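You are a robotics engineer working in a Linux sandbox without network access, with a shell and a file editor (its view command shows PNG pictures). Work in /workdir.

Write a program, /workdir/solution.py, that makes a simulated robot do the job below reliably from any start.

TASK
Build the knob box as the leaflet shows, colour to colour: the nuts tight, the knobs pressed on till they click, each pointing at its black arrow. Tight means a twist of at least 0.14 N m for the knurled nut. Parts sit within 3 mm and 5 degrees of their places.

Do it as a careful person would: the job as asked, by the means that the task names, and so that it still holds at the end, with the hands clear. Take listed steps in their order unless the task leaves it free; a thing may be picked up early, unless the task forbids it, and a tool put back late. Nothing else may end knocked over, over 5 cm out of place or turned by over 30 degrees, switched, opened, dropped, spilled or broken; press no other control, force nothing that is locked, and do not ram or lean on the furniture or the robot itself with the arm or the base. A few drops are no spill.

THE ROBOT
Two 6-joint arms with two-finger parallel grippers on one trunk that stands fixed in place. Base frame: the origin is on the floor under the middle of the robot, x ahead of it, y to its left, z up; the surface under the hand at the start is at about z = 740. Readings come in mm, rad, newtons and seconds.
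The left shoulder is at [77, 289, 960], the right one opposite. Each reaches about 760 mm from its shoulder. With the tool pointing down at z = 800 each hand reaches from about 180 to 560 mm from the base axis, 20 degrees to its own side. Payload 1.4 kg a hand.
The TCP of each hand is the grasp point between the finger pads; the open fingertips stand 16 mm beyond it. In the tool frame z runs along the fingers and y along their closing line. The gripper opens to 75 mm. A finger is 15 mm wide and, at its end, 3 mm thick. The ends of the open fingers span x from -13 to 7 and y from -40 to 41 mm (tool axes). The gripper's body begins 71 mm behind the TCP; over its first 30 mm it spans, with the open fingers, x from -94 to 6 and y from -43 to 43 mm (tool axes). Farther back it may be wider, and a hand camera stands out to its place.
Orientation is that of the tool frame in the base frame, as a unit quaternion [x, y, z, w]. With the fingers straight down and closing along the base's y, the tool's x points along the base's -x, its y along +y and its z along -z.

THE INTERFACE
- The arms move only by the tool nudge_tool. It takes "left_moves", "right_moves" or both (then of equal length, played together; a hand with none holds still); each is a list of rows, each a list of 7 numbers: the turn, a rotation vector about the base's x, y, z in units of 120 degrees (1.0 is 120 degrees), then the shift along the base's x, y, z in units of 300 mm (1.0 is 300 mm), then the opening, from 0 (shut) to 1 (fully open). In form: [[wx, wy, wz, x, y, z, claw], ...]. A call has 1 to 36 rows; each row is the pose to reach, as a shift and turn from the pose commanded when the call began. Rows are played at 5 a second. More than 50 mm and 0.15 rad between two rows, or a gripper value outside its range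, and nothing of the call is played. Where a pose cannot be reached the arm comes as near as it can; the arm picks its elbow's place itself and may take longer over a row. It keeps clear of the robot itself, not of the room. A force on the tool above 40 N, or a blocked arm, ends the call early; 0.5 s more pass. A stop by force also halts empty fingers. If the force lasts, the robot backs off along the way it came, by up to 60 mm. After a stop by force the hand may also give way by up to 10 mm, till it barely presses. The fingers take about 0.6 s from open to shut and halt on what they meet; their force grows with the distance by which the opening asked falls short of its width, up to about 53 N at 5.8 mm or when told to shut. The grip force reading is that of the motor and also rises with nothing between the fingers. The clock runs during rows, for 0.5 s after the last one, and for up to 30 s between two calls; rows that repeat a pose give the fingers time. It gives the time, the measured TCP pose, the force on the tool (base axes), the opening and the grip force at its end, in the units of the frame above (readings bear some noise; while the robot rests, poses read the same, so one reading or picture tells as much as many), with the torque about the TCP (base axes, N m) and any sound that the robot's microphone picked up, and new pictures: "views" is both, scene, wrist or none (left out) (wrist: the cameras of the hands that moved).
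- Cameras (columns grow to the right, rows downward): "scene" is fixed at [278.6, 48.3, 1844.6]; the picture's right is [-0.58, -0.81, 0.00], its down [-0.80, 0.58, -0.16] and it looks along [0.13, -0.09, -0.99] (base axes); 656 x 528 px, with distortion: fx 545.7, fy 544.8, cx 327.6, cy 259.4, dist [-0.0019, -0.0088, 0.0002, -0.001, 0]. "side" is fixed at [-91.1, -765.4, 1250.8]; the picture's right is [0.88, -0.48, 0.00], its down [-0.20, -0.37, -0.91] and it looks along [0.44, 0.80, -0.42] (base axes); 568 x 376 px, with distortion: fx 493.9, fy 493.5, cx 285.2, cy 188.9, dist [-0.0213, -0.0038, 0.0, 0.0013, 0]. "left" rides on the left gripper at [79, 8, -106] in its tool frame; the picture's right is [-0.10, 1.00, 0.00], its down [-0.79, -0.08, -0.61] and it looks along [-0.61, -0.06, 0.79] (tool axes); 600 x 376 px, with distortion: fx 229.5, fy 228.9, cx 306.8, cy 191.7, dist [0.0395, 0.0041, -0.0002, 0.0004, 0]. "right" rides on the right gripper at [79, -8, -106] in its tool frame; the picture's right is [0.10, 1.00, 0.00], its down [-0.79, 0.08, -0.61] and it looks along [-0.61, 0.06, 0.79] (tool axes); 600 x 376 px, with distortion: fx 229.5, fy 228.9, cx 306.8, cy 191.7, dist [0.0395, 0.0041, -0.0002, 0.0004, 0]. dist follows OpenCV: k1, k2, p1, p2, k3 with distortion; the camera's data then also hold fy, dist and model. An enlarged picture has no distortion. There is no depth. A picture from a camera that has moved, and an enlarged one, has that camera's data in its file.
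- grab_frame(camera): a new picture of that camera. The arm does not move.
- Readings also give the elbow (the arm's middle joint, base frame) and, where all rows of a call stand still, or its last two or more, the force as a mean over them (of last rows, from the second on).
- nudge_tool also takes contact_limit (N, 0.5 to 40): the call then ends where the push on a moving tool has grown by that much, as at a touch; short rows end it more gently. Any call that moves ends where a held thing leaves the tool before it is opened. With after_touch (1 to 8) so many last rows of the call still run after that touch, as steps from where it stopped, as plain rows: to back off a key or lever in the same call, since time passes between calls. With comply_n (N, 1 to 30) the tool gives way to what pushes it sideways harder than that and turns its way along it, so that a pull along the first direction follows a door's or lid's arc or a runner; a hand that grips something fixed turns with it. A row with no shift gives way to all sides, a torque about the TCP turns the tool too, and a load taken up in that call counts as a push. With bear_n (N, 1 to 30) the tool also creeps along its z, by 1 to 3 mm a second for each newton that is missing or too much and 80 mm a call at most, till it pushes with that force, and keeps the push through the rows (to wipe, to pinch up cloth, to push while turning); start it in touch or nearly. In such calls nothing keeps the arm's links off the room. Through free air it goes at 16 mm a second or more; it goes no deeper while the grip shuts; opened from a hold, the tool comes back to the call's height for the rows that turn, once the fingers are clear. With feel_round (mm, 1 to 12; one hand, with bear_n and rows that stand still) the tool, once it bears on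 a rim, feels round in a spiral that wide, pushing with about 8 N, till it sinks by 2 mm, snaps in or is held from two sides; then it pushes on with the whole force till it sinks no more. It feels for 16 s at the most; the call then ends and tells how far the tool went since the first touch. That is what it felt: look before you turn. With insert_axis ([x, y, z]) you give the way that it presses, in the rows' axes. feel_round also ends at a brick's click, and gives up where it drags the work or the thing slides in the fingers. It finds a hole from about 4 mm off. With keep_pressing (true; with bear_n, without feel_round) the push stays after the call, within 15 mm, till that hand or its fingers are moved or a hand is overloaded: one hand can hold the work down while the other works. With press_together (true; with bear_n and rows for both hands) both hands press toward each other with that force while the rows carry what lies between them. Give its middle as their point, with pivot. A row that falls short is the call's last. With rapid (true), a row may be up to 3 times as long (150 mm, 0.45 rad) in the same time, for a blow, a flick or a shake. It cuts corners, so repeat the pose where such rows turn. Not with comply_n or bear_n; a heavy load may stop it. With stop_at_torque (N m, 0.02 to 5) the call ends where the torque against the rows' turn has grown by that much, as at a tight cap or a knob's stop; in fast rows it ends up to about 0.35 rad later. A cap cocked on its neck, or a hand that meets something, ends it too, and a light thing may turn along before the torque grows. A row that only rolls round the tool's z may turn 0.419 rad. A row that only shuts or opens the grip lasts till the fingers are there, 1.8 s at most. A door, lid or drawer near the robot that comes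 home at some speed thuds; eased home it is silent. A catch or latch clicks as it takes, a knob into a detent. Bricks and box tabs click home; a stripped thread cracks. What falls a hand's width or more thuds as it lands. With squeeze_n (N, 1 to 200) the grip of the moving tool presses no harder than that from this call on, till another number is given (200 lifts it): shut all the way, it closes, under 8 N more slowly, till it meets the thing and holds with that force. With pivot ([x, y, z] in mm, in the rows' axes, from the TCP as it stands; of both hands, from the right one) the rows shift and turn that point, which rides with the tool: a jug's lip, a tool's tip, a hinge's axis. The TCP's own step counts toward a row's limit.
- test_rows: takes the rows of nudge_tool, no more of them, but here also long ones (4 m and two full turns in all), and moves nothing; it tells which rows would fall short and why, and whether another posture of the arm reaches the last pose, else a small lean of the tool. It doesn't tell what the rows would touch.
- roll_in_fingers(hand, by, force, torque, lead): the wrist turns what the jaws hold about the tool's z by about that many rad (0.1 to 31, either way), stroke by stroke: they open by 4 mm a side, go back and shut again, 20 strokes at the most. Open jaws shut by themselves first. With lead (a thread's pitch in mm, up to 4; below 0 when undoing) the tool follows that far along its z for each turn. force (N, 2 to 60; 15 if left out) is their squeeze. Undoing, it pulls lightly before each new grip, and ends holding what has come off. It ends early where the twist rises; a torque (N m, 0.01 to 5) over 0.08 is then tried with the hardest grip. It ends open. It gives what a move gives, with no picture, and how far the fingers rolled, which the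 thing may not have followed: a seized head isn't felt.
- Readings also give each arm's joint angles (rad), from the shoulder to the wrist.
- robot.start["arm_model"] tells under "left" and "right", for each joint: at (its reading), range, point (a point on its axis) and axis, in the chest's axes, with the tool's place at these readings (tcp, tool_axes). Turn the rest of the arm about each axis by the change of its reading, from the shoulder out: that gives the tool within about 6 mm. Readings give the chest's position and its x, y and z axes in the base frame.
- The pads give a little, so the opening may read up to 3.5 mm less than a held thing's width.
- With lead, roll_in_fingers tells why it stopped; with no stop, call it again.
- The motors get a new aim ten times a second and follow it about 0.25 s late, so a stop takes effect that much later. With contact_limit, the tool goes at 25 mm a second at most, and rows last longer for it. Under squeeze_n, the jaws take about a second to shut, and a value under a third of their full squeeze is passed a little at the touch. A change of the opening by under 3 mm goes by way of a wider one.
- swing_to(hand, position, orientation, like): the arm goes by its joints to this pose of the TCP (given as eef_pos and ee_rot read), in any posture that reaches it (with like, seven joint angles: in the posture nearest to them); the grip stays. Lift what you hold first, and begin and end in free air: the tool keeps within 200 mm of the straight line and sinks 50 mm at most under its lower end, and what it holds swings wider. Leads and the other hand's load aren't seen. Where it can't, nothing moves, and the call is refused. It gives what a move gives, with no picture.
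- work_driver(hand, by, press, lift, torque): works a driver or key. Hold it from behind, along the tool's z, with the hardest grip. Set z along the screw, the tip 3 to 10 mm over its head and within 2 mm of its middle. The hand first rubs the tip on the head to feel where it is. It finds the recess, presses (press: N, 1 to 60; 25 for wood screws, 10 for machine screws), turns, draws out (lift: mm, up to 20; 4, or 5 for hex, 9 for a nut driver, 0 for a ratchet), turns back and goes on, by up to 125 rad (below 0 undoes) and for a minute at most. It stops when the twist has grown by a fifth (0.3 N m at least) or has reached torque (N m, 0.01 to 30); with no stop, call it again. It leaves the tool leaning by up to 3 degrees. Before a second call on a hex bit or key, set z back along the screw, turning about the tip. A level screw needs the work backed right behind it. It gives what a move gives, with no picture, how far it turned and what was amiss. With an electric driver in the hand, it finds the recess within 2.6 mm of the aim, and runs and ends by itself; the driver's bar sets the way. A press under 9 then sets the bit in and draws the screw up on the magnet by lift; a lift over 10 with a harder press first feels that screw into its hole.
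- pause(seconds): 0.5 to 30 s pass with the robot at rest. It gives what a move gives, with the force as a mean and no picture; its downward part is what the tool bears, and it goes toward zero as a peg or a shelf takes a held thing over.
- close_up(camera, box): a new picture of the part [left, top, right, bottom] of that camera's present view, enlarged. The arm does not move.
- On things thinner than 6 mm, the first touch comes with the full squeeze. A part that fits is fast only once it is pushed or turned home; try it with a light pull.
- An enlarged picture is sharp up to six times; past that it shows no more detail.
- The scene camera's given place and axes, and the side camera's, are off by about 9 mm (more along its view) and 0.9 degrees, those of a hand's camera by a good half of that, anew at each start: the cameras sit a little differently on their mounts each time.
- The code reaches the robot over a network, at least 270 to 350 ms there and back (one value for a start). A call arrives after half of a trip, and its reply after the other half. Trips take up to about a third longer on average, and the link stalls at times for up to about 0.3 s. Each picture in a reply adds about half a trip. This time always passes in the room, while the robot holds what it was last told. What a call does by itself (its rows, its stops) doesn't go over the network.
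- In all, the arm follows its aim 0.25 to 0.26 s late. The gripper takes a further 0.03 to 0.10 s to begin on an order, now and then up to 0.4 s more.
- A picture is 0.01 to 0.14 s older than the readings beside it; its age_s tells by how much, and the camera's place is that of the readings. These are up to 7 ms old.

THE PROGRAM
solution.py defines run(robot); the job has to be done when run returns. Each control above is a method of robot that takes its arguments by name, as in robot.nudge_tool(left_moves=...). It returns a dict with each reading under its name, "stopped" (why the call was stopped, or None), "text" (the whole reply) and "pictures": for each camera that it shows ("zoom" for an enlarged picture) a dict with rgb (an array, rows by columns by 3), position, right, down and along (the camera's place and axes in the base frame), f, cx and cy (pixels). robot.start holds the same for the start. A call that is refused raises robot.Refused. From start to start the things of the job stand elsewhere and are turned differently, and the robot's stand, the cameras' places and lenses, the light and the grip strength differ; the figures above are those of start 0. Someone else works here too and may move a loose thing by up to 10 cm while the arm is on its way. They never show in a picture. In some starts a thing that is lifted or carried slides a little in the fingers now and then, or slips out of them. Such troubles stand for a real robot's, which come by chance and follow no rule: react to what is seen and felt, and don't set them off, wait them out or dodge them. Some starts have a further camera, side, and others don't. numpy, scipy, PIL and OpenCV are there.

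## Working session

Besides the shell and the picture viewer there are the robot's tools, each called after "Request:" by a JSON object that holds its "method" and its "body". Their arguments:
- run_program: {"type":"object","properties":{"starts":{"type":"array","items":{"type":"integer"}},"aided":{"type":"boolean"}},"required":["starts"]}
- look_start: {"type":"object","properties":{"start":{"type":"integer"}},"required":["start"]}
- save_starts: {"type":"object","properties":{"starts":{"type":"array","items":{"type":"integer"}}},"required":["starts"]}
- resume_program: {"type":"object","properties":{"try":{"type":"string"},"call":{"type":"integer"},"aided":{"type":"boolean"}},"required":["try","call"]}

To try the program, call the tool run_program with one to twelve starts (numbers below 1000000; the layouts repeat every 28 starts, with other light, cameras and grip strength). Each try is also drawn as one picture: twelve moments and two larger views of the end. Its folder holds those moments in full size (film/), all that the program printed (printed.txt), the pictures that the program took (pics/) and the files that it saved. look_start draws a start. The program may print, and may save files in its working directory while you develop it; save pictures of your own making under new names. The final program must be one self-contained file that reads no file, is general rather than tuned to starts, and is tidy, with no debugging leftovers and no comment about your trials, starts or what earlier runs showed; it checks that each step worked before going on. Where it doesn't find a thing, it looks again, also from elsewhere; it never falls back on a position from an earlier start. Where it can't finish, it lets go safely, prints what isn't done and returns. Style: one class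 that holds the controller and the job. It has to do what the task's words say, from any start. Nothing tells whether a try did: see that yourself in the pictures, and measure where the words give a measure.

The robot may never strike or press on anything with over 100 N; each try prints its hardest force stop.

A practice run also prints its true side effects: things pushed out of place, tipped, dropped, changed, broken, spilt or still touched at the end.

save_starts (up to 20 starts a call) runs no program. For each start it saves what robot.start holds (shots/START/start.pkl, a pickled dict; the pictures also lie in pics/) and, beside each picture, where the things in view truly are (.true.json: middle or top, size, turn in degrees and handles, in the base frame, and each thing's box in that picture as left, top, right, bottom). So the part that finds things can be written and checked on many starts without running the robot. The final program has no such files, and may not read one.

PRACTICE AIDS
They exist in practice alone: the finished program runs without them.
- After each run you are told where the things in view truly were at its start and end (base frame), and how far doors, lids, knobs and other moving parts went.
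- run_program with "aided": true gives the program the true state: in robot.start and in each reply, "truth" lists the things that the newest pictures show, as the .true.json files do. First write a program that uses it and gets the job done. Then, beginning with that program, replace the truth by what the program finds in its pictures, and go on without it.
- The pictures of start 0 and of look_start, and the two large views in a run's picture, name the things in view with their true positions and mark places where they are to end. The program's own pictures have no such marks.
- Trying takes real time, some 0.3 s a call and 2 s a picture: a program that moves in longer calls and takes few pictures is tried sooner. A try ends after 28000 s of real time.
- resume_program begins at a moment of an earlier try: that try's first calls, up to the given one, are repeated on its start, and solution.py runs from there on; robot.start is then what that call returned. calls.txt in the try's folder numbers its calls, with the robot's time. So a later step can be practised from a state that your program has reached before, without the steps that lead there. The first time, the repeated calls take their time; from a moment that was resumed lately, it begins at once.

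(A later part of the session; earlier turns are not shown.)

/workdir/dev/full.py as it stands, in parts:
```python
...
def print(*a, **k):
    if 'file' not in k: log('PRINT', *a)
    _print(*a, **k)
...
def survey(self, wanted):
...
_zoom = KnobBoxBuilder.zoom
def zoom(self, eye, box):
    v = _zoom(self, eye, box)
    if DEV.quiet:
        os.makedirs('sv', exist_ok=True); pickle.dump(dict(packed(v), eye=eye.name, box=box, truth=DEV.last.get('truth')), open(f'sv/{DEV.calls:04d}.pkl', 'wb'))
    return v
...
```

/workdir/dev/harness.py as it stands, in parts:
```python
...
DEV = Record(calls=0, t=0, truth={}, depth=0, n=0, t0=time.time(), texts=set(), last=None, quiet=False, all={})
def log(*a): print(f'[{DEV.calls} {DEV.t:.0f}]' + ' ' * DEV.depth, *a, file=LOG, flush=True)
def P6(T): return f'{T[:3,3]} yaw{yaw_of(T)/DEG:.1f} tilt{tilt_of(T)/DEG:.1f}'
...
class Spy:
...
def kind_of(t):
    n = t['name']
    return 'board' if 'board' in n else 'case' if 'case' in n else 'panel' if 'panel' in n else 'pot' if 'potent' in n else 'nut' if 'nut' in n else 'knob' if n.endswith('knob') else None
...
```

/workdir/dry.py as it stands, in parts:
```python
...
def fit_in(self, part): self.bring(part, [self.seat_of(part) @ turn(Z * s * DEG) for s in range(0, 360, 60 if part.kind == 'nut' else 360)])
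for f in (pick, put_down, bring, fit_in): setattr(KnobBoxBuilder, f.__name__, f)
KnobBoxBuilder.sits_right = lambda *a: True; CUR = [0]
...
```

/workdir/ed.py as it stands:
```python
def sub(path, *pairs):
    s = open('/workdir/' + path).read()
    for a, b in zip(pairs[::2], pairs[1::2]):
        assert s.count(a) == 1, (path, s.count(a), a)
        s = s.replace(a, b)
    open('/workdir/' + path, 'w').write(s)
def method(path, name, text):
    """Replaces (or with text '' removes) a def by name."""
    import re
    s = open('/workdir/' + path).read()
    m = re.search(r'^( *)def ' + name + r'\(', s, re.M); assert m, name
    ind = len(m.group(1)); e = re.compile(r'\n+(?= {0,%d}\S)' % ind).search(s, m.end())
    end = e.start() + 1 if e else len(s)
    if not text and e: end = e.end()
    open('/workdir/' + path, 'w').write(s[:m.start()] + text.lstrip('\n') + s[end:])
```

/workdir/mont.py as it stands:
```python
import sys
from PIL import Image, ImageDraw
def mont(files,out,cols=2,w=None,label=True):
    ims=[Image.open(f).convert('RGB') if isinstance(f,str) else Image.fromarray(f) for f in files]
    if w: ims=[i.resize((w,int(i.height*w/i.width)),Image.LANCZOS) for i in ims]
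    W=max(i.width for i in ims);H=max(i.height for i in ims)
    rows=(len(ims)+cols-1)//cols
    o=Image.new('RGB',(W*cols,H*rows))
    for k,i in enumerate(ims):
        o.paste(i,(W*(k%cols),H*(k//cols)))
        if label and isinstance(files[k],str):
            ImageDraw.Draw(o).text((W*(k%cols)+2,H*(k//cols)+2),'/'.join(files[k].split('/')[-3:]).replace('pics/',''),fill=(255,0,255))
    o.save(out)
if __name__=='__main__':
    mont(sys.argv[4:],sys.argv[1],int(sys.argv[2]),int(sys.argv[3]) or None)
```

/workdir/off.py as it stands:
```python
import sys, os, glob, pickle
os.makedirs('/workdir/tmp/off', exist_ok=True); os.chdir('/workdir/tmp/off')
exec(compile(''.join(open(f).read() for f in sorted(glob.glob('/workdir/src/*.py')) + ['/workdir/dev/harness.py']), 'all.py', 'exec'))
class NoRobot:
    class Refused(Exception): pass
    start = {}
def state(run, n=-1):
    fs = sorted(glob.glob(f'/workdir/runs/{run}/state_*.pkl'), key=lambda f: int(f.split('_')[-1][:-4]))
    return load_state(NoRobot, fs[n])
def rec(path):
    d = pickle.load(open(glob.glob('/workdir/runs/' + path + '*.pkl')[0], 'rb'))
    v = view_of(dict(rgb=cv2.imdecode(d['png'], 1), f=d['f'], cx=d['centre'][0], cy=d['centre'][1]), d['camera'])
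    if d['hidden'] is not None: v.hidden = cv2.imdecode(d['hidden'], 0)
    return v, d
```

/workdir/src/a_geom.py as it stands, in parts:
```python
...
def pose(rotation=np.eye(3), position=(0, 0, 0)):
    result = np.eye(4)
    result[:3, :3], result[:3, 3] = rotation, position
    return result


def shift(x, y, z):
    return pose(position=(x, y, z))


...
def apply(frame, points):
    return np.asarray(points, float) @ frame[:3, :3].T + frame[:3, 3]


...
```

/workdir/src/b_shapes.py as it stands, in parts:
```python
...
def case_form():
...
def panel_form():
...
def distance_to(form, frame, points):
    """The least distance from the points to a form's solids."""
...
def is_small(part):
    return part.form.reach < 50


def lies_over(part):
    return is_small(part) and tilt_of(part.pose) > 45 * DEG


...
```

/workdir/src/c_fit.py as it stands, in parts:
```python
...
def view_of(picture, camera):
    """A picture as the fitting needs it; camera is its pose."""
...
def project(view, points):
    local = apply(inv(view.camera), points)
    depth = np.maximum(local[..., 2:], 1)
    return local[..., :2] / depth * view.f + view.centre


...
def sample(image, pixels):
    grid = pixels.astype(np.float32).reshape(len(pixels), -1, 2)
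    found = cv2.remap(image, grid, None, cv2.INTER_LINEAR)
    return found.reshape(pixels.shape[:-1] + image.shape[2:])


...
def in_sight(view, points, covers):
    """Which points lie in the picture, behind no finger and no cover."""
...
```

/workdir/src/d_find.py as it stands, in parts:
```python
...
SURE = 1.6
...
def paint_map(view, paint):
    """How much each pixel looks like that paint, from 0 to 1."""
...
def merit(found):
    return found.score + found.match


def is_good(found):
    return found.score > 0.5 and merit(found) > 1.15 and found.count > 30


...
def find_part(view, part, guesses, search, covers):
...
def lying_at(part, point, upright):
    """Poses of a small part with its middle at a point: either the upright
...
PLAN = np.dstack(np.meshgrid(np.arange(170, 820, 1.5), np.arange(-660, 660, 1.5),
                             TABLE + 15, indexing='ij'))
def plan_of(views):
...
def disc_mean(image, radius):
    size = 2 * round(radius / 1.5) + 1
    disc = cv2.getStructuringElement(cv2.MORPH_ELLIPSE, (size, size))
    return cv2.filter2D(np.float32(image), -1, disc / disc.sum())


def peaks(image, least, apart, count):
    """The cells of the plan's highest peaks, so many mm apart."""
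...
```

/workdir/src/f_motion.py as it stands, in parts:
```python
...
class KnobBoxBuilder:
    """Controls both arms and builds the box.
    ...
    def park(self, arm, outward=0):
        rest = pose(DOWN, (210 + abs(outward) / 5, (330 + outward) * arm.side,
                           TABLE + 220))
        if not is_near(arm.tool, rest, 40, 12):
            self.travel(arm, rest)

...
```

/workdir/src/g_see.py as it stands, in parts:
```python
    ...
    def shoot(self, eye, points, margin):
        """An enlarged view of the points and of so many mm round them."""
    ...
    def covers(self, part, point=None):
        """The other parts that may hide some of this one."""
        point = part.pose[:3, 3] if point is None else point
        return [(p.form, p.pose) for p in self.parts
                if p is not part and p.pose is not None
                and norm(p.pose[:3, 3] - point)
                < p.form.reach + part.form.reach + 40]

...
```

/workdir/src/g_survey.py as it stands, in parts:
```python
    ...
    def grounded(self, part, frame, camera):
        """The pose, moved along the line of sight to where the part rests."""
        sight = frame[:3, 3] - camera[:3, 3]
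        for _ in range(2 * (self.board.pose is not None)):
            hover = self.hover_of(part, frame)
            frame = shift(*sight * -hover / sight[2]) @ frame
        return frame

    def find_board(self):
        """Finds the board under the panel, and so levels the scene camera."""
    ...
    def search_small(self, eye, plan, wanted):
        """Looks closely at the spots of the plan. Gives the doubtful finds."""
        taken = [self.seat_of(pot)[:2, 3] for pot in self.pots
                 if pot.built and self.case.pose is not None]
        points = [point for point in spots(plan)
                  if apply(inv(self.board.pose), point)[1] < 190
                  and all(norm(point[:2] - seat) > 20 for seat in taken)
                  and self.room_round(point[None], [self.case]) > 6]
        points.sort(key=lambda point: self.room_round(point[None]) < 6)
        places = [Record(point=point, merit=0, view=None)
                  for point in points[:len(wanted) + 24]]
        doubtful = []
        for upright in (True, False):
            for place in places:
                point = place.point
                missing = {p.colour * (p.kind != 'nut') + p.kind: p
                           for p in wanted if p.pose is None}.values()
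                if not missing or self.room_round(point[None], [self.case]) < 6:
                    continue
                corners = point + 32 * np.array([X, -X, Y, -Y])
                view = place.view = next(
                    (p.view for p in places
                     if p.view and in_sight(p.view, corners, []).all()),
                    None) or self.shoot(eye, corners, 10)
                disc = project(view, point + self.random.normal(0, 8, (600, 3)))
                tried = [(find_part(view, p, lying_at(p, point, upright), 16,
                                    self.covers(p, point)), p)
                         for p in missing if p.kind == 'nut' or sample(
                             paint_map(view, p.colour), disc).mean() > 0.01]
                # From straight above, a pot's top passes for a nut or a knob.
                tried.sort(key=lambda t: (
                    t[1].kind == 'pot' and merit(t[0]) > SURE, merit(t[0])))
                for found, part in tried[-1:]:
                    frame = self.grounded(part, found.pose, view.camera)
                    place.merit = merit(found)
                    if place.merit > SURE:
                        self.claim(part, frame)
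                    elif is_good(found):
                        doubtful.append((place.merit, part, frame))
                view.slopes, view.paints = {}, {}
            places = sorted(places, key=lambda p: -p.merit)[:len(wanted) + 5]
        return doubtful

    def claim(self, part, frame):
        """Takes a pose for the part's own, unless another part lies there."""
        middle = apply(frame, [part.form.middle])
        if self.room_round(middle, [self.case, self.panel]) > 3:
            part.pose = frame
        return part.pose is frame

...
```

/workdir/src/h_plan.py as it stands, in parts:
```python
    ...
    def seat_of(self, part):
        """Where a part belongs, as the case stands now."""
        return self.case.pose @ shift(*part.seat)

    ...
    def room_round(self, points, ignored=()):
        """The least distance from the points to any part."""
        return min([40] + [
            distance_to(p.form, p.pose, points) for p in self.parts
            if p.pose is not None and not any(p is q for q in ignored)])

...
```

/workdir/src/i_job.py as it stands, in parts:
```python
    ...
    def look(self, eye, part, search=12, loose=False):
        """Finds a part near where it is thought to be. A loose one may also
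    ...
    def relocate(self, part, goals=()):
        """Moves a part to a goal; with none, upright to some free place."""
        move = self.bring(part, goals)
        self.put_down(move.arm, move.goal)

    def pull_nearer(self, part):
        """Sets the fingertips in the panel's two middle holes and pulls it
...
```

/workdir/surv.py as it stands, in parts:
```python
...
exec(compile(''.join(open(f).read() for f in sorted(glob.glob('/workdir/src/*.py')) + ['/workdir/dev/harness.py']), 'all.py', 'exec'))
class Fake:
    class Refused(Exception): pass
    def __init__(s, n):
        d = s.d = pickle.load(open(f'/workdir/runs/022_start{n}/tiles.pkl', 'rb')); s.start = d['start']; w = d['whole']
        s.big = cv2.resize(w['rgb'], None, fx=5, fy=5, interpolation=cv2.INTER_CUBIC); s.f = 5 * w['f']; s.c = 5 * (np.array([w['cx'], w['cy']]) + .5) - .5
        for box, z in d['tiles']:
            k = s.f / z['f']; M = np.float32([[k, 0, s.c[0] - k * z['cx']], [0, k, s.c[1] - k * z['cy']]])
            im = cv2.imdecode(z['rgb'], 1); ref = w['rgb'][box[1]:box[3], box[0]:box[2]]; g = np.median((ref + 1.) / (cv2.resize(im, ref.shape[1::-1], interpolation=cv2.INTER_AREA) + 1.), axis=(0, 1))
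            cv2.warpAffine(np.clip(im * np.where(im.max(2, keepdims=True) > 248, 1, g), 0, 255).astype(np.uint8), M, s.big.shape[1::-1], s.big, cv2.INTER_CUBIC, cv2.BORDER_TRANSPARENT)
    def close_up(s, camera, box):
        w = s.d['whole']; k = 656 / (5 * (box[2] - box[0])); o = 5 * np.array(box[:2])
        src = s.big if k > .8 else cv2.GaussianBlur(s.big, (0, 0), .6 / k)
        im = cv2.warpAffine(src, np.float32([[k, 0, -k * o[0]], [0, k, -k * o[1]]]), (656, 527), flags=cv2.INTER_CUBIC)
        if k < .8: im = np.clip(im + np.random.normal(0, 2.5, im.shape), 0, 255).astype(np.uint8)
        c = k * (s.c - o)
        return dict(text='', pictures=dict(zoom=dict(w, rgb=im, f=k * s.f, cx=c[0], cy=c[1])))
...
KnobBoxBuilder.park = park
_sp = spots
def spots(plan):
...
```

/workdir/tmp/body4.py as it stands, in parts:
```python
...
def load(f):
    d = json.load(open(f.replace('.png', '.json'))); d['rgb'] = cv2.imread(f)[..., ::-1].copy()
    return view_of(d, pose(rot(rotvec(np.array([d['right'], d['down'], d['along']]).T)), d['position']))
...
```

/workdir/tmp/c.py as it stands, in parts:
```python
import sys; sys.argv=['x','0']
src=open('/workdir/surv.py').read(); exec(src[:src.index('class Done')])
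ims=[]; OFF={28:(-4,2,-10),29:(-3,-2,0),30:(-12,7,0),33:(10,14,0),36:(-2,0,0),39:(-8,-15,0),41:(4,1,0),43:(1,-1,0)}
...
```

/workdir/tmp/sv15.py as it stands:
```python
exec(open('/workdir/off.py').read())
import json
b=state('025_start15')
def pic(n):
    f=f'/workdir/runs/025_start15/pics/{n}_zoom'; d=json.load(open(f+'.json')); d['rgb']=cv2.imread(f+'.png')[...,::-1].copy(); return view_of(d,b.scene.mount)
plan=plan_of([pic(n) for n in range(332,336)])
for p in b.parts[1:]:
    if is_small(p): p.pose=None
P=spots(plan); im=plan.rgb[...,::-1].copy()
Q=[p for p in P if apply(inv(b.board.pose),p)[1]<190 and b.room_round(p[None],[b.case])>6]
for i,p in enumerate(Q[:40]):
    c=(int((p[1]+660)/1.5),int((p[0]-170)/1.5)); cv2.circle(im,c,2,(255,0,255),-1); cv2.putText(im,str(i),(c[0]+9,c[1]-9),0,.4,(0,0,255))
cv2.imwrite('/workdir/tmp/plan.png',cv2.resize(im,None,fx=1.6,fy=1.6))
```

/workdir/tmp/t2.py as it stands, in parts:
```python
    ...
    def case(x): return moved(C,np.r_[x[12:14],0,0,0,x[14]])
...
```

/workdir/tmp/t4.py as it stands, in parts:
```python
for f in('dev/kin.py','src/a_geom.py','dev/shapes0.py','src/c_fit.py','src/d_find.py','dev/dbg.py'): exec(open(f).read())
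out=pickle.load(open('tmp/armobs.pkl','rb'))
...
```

View /workdir/tmp/plan.png

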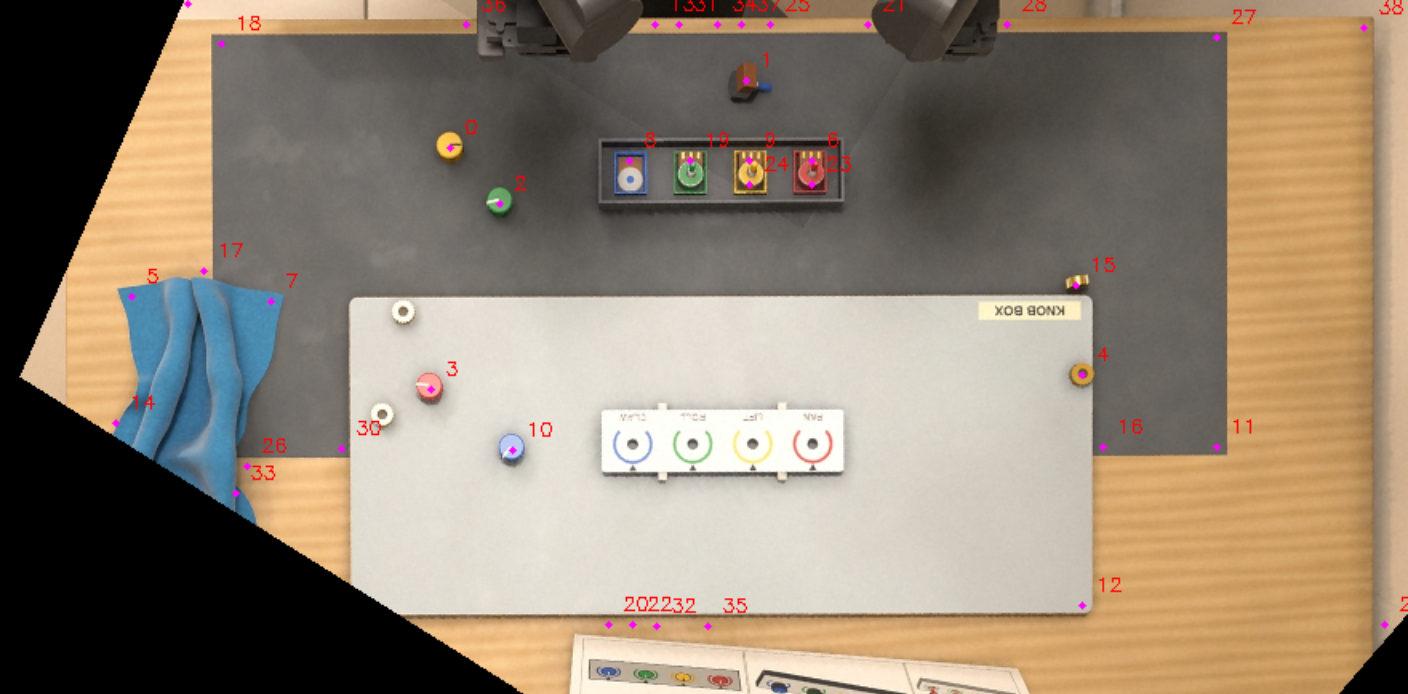

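```bash
cd /workdir && export OMP_NUM_THREADS=1 OPENBLAS_NUM_THREADS=1 && cat >> tmp/sv15.py <<'E'
point=Q[1]; pot=b.pots[3]
for n in range(336,345):
    v=pic(n)
    if in_sight(v, point+32*np.array([X,-X,Y,-Y]),[]).all():
        disc=project(v,point+b.random.normal(0,8,(600,3))); print(n,'paint',sample(paint_map(v,'blue'),disc).mean(), sample(paint_map(v,'brown'),disc).mean())
        for up in (True,False):
            for p in (pot,b.nuts[0],b.knobs[3]):
                t=time.time(); r=find_part(v,p,lying_at(p,point,up),16,[]); print(up,p.name,'%.2f %.2f'%(r.score,r.match),P6(r.pose),'%.1fs'%(time.time()-t), DEV.n)
        break
for x,y in ((457,-274),(552,-293)):
    d=[norm(p[:2]-(x,y)) for p in Q]; print(np.argmin(d),min(d),len(Q))
E
python3 tmp/sv15.py; ls tmp/off/ov | tail -8
```

```text
336 paint 0.0083788065 0.6531609
True blue pot 0.22 0.31 [239.5  52.9 741.7] yaw1.0 tilt7.9 0.2s 1
True red nut 0.28 0.19 [240.1  42.9 734.3] yaw-0.0 tilt8.8 0.0s 2
True blue knob 0.18 0.22 [242.3  61.2 749.1] yaw0.0 tilt8.5 0.0s 3
False blue pot 0.78 1.01 [246.1  28.  750.8] yaw2.1 tilt110.5 2.2s 4
False red nut 0.64 0.50 [265.2  36.3 753.7] yaw-91.7 tilt67.4 0.1s 5
False blue knob 0.45 0.39 [243.9  66.6 757.3] yaw0.7 tilt97.9 0.2s 7
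54 10.63014581273465 105
60 13.038404810405298 105
0246_004.jpg
0246_004.pkl
0246_005.jpg
0246_005.pkl
0246_006.jpg
0246_006.pkl
0246_007.jpg
0246_007.pkl
```

```bash
cd /workdir && export OMP_NUM_THREADS=1 OPENBLAS_NUM_THREADS=1 && cat > tmp/plans.py <<'E'
# collects plans with the true small parts, for ranking spots
exec(open('/workdir/off.py').read())
import json
out={}
for s in (1,2,7,8,11,13,14,15):
    run=f'025_start{s}'; b=state(run,2); fs=sorted(glob.glob(f'/workdir/runs/{run}/state_*.pkl'), key=lambda f: int(f.split('_')[-1][:-4])); c=int(fs[1].split('_')[-1][:-4])
    ps=[f for f in sorted(glob.glob(f'/workdir/runs/{run}/pics/0[0-9][0-9]_zoom.json')) if int(f[-13:-10])>c][:6]
    def pic(f):
        d=json.load(open(f)); d['rgb']=cv2.imread(f[:-4]+'png')[...,::-1].copy(); return view_of(d,b.scene.mount)
    vs=[pic(f) for f in ps]; f0=b.scene.f/0.52; vs=[v for v in vs if abs(v.f/f0-1)<.03][:4]
    out[run]=(plan_of(vs).rgb,[apply(p.pose,p.form.middle) for p in b.parts if is_small(p) and p.pose is not None],b.board.pose,[(p.kind,p.pose) for p in (b.case,b.panel)]); print(run,len(vs),len(out[run][1]))
src=open('/workdir/surv.py').read(); exec(src[src.index('class Fake'):src.index('_sp = spots')])
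for n in (28,29,30,32,33,35,36,39,41,42,43,44):
    r=Fake(n); b=DEV.b=KnobBoxBuilder(Spy(r)); DEV.quiet=True
    try: b.find_board(); b.survey([b.case,b.panel])
    except Done: pass
    T=[t for t in r.d['truth']+r.start['truth'] if kind_of(t)]; off=b.panel.pose[:3,3]-[t for t in T if kind_of(t)=='panel'][0]['centre']
    plan=plan_of([b.zoom(b.scene,np.r_[x,y,x+.52,y+.52]) for x,y in product((0,.48),repeat=2)])
    out[n]=(plan.rgb,[off+np.array(c) for c in {tuple(t['centre']) for t in T if kind_of(t) in('pot','nut','knob')}],b.board.pose,[(p.kind,p.pose) for p in (b.case,b.panel) if p.pose is not None]); print(n,len(out[n][1]))
pickle.dump(out,open('/workdir/tmp/plans.pkl','wb'))
E
python3 tmp/plans.py 2>&1 | tr '\n' ';'
```

```text
025_start1 0 12;025_start2 2 12;025_start7 2 12;025_start8 2 12;025_start11 2 12;025_start13 2 12;025_start14 1 12;025_start15 0 12;28 12;29 12;30 12;32 12;33 12;35 12;36 12;39 12;41 12;42 12;43 12;44 12;
```

```bash
cd /workdir && export OMP_NUM_THREADS=1 OPENBLAS_NUM_THREADS=1 && sed -i 's/>c\]\[:6\]/>c-8][:14]/' tmp/plans.py && sed -i 's/vs=\[v for v in vs if abs(v.f\/f0-1)<.03\]\[:4\]/k=[i for i in range(len(vs)-3) if all(abs(v.f\/f0-1)<.02 for v in vs[i:i+4])][0]; vs=vs[k:k+4]/' tmp/plans.py && python3 tmp/plans.py 2>&1 | tr '\n' ';'
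cat > tmp/rank.py <<'E'
exec(open('/workdir/off.py').read())
D=pickle.load(open('/workdir/tmp/plans.pkl','rb')); F={'case':case_form(),'panel':panel_form()}
def make(w1,w2,c=0.03,sig=4):
  def f(plan):
    tones=np.log(plan.rgb+16.0)
    logs = tones - np.log(cv2.medianBlur(plan.rgb, 41) + 16.0)
    tint = norm(logs - logs.mean(axis=2, keepdims=True), axis=2)
    odd = np.clip(norm(logs, axis=2) / 0.4, 0, 1) + np.clip(tint / 0.15, 0, 2)
    lone = disc_mean(odd, 10) + disc_mean(odd, 17) - 2 * disc_mean(odd, 45)
    dy,dx=np.gradient(tones,axis=(0,1)); e=((dx+1j*dy)**2).sum(axis=2); e/=abs(e)+c**2*4
    y,x=np.mgrid[-10:11,-10:11]; z=x+1j*y; k=(z/(abs(z)+1e-9))**2*(abs(z)<9.5)/(abs(z)+2); k/=abs(k).sum()
    ring=cv2.filter2D(e.real,-1,k.real)+cv2.filter2D(e.imag,-1,k.imag)
    return [PLAN[cell] for cell in peaks(w1*lone+w2*ring, 0.3, 22, 120)]
  return f
for name,f in [('old',spots),('ring',make(0,10)),('1,4',make(1,4)),('1,8',make(1,8)),('1,16',make(1,16))]:
    out=[]
    for key,(rgb,T,board,large) in D.items():
        Q=[p for p in f(Record(rgb=rgb)) if apply(inv(board),p)[1]<190 and all(distance_to(F[k],P,p[None])>6 for k,P in large)]
        R=[]
        for t in T:
            d=np.array([norm(p[:2]-t[:2]) for p in Q]); R.append(int(np.argmax(d<15)) if d.min()<15 else 99)
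        out.append('/'.join(map(str,sorted(R)[-2:])))
    print(name,' '.join(out),flush=True)
E
echo; python3 tmp/rank.py
```

```text
025_start1 4 12;025_start2 4 12;025_start7 4 12;025_start8 4 12;025_start11 4 12;025_start13 4 12;025_start14 4 12;025_start15 4 12;28 12;29 12;30 12;32 12;33 12;35 12;36 12;39 12;41 12;42 12;43 12;44 12;
old 27/99 13/16 17/18 12/22 14/38 22/22 10/99 68/78 10/19 11/27 14/24 12/24 12/25 15/16 11/37 14/25 23/52 10/99 23/32 12/13
ring 12/99 10/11 10/11 10/11 10/11 10/11 10/99 10/11 10/11 10/11 10/11 10/12 10/11 10/11 13/15 10/11 10/11 10/99 10/11 10/11
1,4 13/99 10/11 10/11 10/11 10/11 9/10 10/99 13/15 10/11 10/11 10/12 10/11 10/11 10/11 10/12 10/11 10/12 10/99 10/11 10/11
1,8 11/99 10/11 10/11 10/11 10/11 9/11 10/99 10/11 10/11 10/11 10/11 10/11 10/11 10/11 10/11 10/11 10/11 10/99 10/11 10/11
1,16 11/99 10/11 10/11 10/11 10/11 10/11 10/99 10/11 10/11 10/11 10/11 10/11 10/11 10/11 10/11 10/11 10/11 10/99 10/11 10/11
```

```bash
cd /workdir && export OMP_NUM_THREADS=1 OPENBLAS_NUM_THREADS=1 && python3 - <<'E'
from ed import *
method('src/d_find.py','spots','''
def roundness(plan):
    """How much the edges near each cell of the plan run round it."""
    dy, dx = np.gradient(np.log(plan.rgb + 16.0), axis=(0, 1))
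    edges = ((dx + 1j * dy) ** 2).sum(axis=2)
    edges /= abs(edges) + 0.0036
    spokes = np.tensordot([1j, 1], np.mgrid[-10:11, -10:11], 1)
    ring = np.exp(2j * np.angle(spokes)) * (abs(spokes) < 9.5) / (abs(spokes) + 2)
    return (cv2.filter2D(edges.real, -1, ring.real)
            + cv2.filter2D(edges.imag, -1, ring.imag)) / abs(ring).sum()


def spots(plan):
    """Points where something small stands out, the most striking first."""
    logs = np.log(plan.rgb + 16.0) - np.log(cv2.medianBlur(plan.rgb, 41) + 16.0)
    tint = norm(logs - logs.mean(axis=2, keepdims=True), axis=2)
    odd = np.clip(norm(logs, axis=2) / 0.4, 0, 1) + np.clip(tint / 0.15, 0, 2)
    lone = disc_mean(odd, 10) + disc_mean(odd, 17) - 2 * disc_mean(odd, 45)
    return [PLAN[cell] for cell in peaks(lone + 10 * roundness(plan), 1, 22, 90)]
''')
sub('src/g_survey.py','points[:len(wanted) + 24]','points[:len(wanted) + 12]',
"self.random.normal(0, 8, (600, 3))","self.random.normal(0, 11, (900, 3))",
"disc).mean() > 0.01]","disc).mean() > 0.003]",
"            places = sorted(places, key=lambda p: -p.merit)[:len(wanted) + 5]\n","",
"places = [Record(point=point, merit=0, view=None)","places = [Record(point=point, view=None)",
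'''                    place.merit = merit(found)
                    if place.merit > SURE:''','''                    if merit(found) > SURE:''',
"doubtful.append((place.merit, part, frame))","doubtful.append((merit(found), part, frame))")
E
python3 - <<'E'
exec(open('/workdir/off.py').read())
D=pickle.load(open('/workdir/tmp/plans.pkl','rb')); F={'case':case_form(),'panel':panel_form()}
ims=[]
for key,(rgb,T,board,large) in D.items():
    P=spots(Record(rgb=rgb))
    Q=[p for p in P if apply(inv(board),p)[1]<190 and all(distance_to(F[k],P_,p[None])>6 for k,P_ in large)]
    for t in T:
        d=np.array([norm(p[:2]-t[:2]) for p in Q])
        if d.min()>15 or np.argmax(d<15)>13:
            print(key,t,d.min(),np.argmin(d),min(norm(p[:2]-t[:2]) for p in P)); i,j=int((t[0]-170)/1.5),int((t[1]+660)/1.5)
            ims.append(cv2.resize(np.pad(rgb,((60,60),(60,60),(0,0)))[i:i+120,j:j+120,::-1],None,fx=3,fy=3))
cv2.imwrite('/workdir/tmp/m.png',np.hstack(ims))
E
python3 tmp/sv15.py 2>&1 | head -3
```

```text
025_start1 [531.7 281.  753.5] 20.82620432583467 10 20.82620432583467
025_start14 [409.  413.6 753.3] 35.486603008680625 63 35.486603008680625
42 [408.2 421.5 752. ] 37.49966376829428 31 37.49966376829428
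8 9.7082439194738 74
9 11.926860441876563 74
```

View /workdir/tmp/m.png

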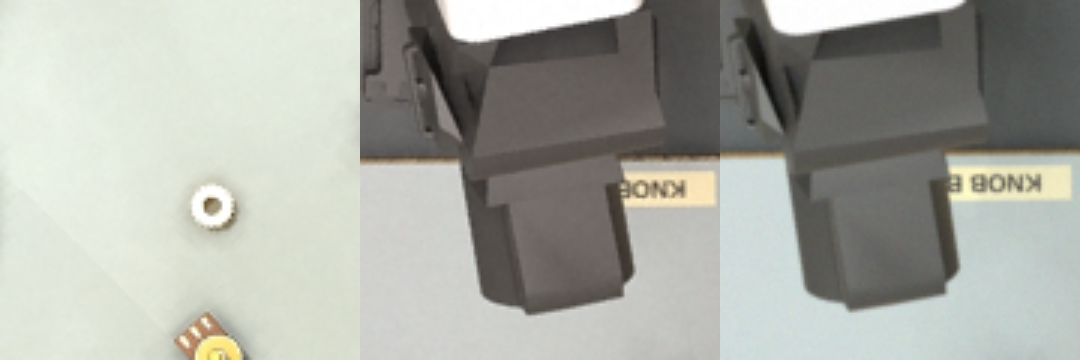

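```bash
cd /workdir && export OMP_NUM_THREADS=1 OPENBLAS_NUM_THREADS=1 && sed -i 's/^point=Q\[1\]/k=int(np.argmin([norm(p[:2]-(246,42)) for p in Q])); print(k,Q[k]); point=Q[k]/' tmp/sv15.py && python3 tmp/sv15.py; (python3 surv.py 28 29 30 32 33 35 > tmp/a.txt 2>&1 & python3 surv.py 36 39 41 42 43 44 > tmp/b.txt 2>&1; wait); cat tmp/a.txt tmp/b.txt | cut -c1-330
```

```text
10 [242.   40.5 755. ]
336 paint 0.013875963 0.6411218
True blue pot 0.21 0.31 [238.8  53.1 740.4] yaw1.0 tilt7.7 0.2s 1
True red nut 0.27 0.19 [240.5  43.  732.9] yaw0.3 tilt6.4 0.0s 2
True blue knob 0.18 0.22 [241.8  61.3 747.9] yaw0.0 tilt8.4 0.0s 3
False blue pot 0.78 1.01 [245.9  28.  750.5] yaw2.1 tilt110.5 2.3s 4
False red nut 0.68 0.44 [237.8  32.3 736.2] yaw-178.2 tilt82.2 0.1s 5
False blue knob 0.45 0.38 [243.5  66.8 756.2] yaw1.3 tilt98.0 0.2s 7
8 9.7082439194738 74
9 11.926860441876563 74
28 22 pics 11s [-11.8   7.2   0.2] [] []
29 29 pics 13s [-0.1 -3.7  0.3] [] []
30 34 pics 13s [-13.4   7.8   0.2] ['red nut MISSING'] [(1.58, 'red nut', [431.0, -146.0])]
32 29 pics 13s [10.3 -5.4  0.2] [] []
33 33 pics 13s [12.4 16.5  0.4] ['red nut MISSING'] [(1.35, 'red nut', [458.0, -294.0]), (1.41, 'red nut', [458.0, -295.0])]
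35 36 pics 14s [16.7 -7.9  0.4] ['green pot MISSING', 'green knob [127.8 392.3   8.2] dyaw 69 tilt 8/0'] []
36 33 pics 16s [-2.5 -0.5  0.2] [] []
39 31 pics 13s [-10.5 -14.4   0.3] ['green knob [-5.6  1.5 -0.3] dyaw 178 tilt 89/90'] []
41 29 pics 13s [7.4 1.9 0.2] ['red nut MISSING'] [(1.23, 'yellow nut', [427.0, -290.0]), (1.32, 'yellow nut', [427.0, -290.0]), (1.2, 'red nut', [782.0, -116.0]), (1.22, 'red nut', [783.0, -96.0]), (1.21, 'red nut', [787.0, -21.0])]
42 29 pics 11s [-6.8  3.2  0.3] ['red nut MISSING'] [(1.24, 'red nut', [722.0, -1.0])]
43 32 pics 13s [ 0.5 -1.1  0.2] ['red nut MISSING'] [(1.59, 'red nut', [449.0, 350.0])]
44 21 pics 11s [-8.8  3.   0.2] [] []
```

```bash
cd /workdir && export OMP_NUM_THREADS=1 OPENBLAS_NUM_THREADS=1 && python3 surv.py 35 && grep -E "green (pot|knob)" tmp/sv35/log.txt | sed 's/  */ /g' | cut -c1-170 | head -12; python3 mont.py tmp/m.jpg 2 600 $(grep -E "green (pot|knob)" tmp/sv35/log.txt | head -2 | awk '{print "tmp/sv35/ov/"$4".jpg"}')
```

```text
35 35 pics 14s [16.8 -7.8  0.4] ['green pot MISSING', 'green knob [127.6 392.2   8.2] dyaw 53 tilt 8/0'] []
[3521 0] find 3521_039 green pot s0.54 m0.86 n302 d [ 3.1 0.2 -26.3 5.8 7.3 -145.5] [419.1 330.2 709.2] yaw-145.7 tilt7.0 0.2s
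[3521 0] find 3521_040 green knob s0.55 m0.95 n199 d [ 1.4 1.6 -8.8 4.5 -6.3 -6.2] [417.4 327.1 737.2] yaw-6.2 tilt7.7 0.0s
[3521 0] find 3521_041 green knob s0.62 m0.98 n200 d [ 0.4 0.2 -4.3 1.3 0.9 -12.4] [417.8 327.4 732.9] yaw26.3 tilt7.7 0.0s
[3521 0] find 3521_042 green pot s0.42 m0.39 n293 d [ -1. -7. 3.5 3. -1.2 -16.3] [287.5 -64. 739. ] yaw-16.3 tilt3.2 0.2s
[3530 0] find 3530_045 green pot s0.37 m0.35 n303 d [ -2.6 -24.3 -20. -34.9 0.1 28.9] [285.9 -74.3 718.6] yaw28.1 tilt14.4 2.9s
```

View /workdir/tmp/m.jpg

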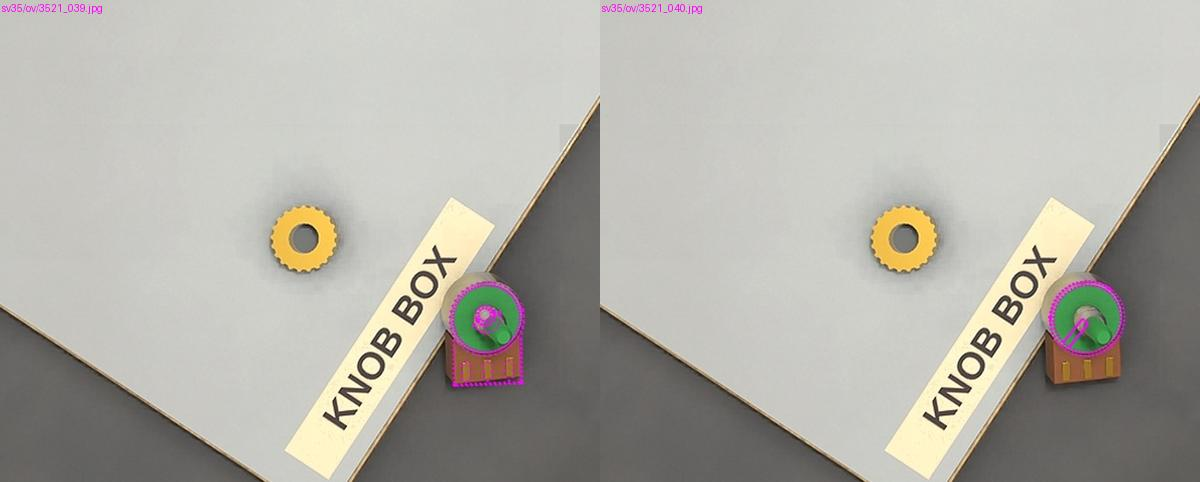

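```bash
cd /workdir && export OMP_NUM_THREADS=1 OPENBLAS_NUM_THREADS=1 && python3 - <<'E'
from ed import *
method('src/g_survey.py','search_small','''
    def identify(self, view, point, parts):
        """The best fit of any of these small parts near a point, and whose
        it is."""
        disc = project(view, point + self.random.normal(0, 11, (900, 3)))
        sorts = {p.kind if p.kind == 'nut' else p.name: p for p in parts
                 if p.kind == 'nut'
                 or sample(paint_map(view, p.colour), disc).mean() > 0.003}
        tried = [(Record(score=0, match=0), None)]
        for upright in (True, False):
            tried += [(find_part(view, p, lying_at(p, point, upright), 16,
                                 self.covers(p, point)), p)
                      for p in sorts.values()]
            # From straight above, a pot's top passes for a nut or a knob.
            found, part = max(tried, key=lambda t: (
                merit(t[0]) > SURE and t[1].kind == 'pot', merit(t[0])))
            if merit(found) > SURE + 0.15:
                break
        return found, part

    def search_small(self, eye, plan, wanted):
        """Looks closely at the spots of the plan. Gives the doubtful finds."""
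        taken = [self.seat_of(pot)[:2, 3] for pot in self.pots
                 if pot.built and self.case.pose is not None]
        points = [point for point in spots(plan)
                  if apply(inv(self.board.pose), point)[1] < 190
                  and all(norm(point[:2] - seat) > 20 for seat in taken)
                  and self.room_round(point[None], [self.case]) > 6]
        views, doubtful = [], []
        for point in sorted(points[:len(wanted) + 18],
                            key=lambda point: self.room_round(point[None]) < 6):
            missing = [part for part in wanted if part.pose is None]
            if not missing or self.room_round(point[None], [self.case]) < 6:
                continue
            corners = point + 32 * np.array([X, -X, Y, -Y])
            views.append(
                next((v for v in views if in_sight(v, corners, []).all()), None)
                or self.shoot(eye, corners, 10))
            found, part = self.identify(views[-1], point, missing)
            views[-1].slopes, views[-1].paints = {}, {}
            if is_good(found):
                frame = self.grounded(part, found.pose, views[-1].camera)
                if merit(found) > SURE:
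                    self.claim(part, frame)
                else:
                    doubtful.append((merit(found), part, frame))
        return doubtful
''')
E
(python3 surv.py 28 29 30 32 33 35 > tmp/a.txt 2>&1 & python3 surv.py 36 39 41 42 43 44 > tmp/b.txt 2>&1; wait); cat tmp/a.txt tmp/b.txt | cut -c1-330; python3 dry.py 0 2 7 11 14 15 17 19 | cut -c1-300
```

```text
28 22 pics 12s [-11.7   7.1   0.1] [] []
29 22 pics 14s [-0.1 -3.7  0.2] [] []
30 34 pics 18s [-13.5   7.7   0.2] ['red nut MISSING'] [(1.6, 'red nut', [431.0, -144.0])]
32 22 pics 13s [10.3 -5.4  0.3] [] []
33 33 pics 17s [12.3 16.5  0.4] ['red nut MISSING'] [(1.42, 'red nut', [458.0, -295.0])]
35 22 pics 14s [16.7 -7.7  0.4] [] []
36 23 pics 16s [-2.4 -0.6  0.2] [] []
39 23 pics 15s [-10.5 -14.1   0.2] ['green knob [-5.5  1.5 -0.2] dyaw 85 tilt 89/90'] []
41 32 pics 14s [6.9 1.9 0.2] ['red nut MISSING'] [(1.33, 'yellow nut', [427.0, -290.0])]
42 33 pics 14s [-6.9  3.   0.3] ['red nut MISSING'] [(1.24, 'red nut', [722.0, -1.0])]
43 33 pics 14s [ 0.7 -0.9  0.1] ['red nut MISSING'] [(1.6, 'red nut', [441.0, 349.0])]
44 21 pics 14s [-8.7  2.9  0.2] [] []
left 230.0
left 230.0
right 230.0
right 230.00000000000003
0 bpot:l0 case:r-10 rpot:r40> rpot:l0 ypot:l0 gpot:l0 bpot:l0 panel:l20 rnut:l0 ynut:l27> ynut:l0 gnut:r0 bnut:r0 rknob:r20> rknob:l0 yknob:r10 gknob:r0 bknob:r0 8sTraceback (most recent call last):
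  File "/workdir/dry.py", line 28, in <module>
    b.mount(p)
    ~~~~~~~^^^
  File "all.py", line 1899, in mount
  File "all.py", line 1696, in pull_nearer
  File "all.py", line 1087, in park
  File "all.py", line 2012, in g
  File "all.py", line 1079, in travel
  File "all.py", line 1043, in follow
  File "all.py", line 1012, in send
AttributeError: type object 'NoRobot' has no attribute 'nudge_tool'
```

```bash
cd /workdir && export OMP_NUM_THREADS=1 OPENBLAS_NUM_THREADS=1 && python3 - <<'E'
from ed import *
sub('dry.py',"for f in (pick, put_down, bring, fit_in):","def pull_nearer(self, part): OUT.append('PULL'); part.pose = shift(-20, 0, 0) @ part.pose\nfor f in (pick, put_down, bring, fit_in, pull_nearer):")
E
cat > dev/tip.py <<'E'
def stand_up(self, part):
    if part.pose is None: raise RuntimeError(f'{part.name} not found')
    self.relocate(part)
    self.park(self.arms[0]); self.park(self.arms[1])
    if not self.look(self.scene, part, 25, True) or lies_over(part): raise RuntimeError(f'{part.name} not upright')
    part.pose = self.grounded(part, part.pose, self.scene.mount)
KnobBoxBuilder.stand_up = stand_up
_attempt2 = KnobBoxBuilder.attempt
def attempt(self, step, *a):
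    if step.__name__ == 'mount' and a[0].name == 'red pot':
        for p in self.nuts + self.knobs:
            if p.pose is not None and lies_over(p) or p.kind == 'knob' and p.name in DROPS: _attempt2(self, self.stand_up, p)
    r = _attempt2(self, step, *a)
    return r or step.__name__ == 'mount' and a[0].kind == 'pot'
KnobBoxBuilder.attempt = attempt
TRIES = 4
E
python3 dry.py 2 7 11 15 | cut -c1-300; DROPS="'red pot','green pot','blue pot','red knob','blue knob'" EXTRA=dev/tip.py ./mk "mount blue pot"
```

```text
2 gknob:l0 case:r10 rpot:l0 ypot:l0 gpot:l0 bpot:l34> bpot:r0 PULL panel:l34 rnut:l0 ynut:l0 gnut:r80 gnut:l0 bnut:r0 rknob:r20> rknob:r10 yknob:r0 gknob:l0 bknob:r27> bknob:r0 7s
7 rpot:l0 yknob:r0 case:l40 rpot:l0 ypot:l0 gpot:l0 bpot:l27 panel:l27 rnut:l0 ynut:l20> ynut:l0 gnut:r0 bnut:r0 rknob:r10 yknob:r0 gknob:r0 bknob:r10 8s
11 case:r0 rpot:l27 ypot:l-10 gpot:r10 bpot:l45> bpot:r0 PULL panel:l45 rnut:l0 ynut:l27> ynut:l0 gnut:r0 bnut:r0 rknob:r20> rknob:l0 yknob:r27> yknob:r0 gknob:r80 gknob:l0 bknob:r0 7s
15 gpot:l0 yknob:r0 case:l20 rpot:l0 ypot:l20 gpot:l0 bpot:l45> bpot:r0 PULL panel:l45 rnut:l0 ynut:l80 ynut:r0 gnut:r0 bnut:r0 rknob:r10 yknob:r0 gknob:r0 bknob:r20> bknob:r0 7s
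2156 solution.py
```

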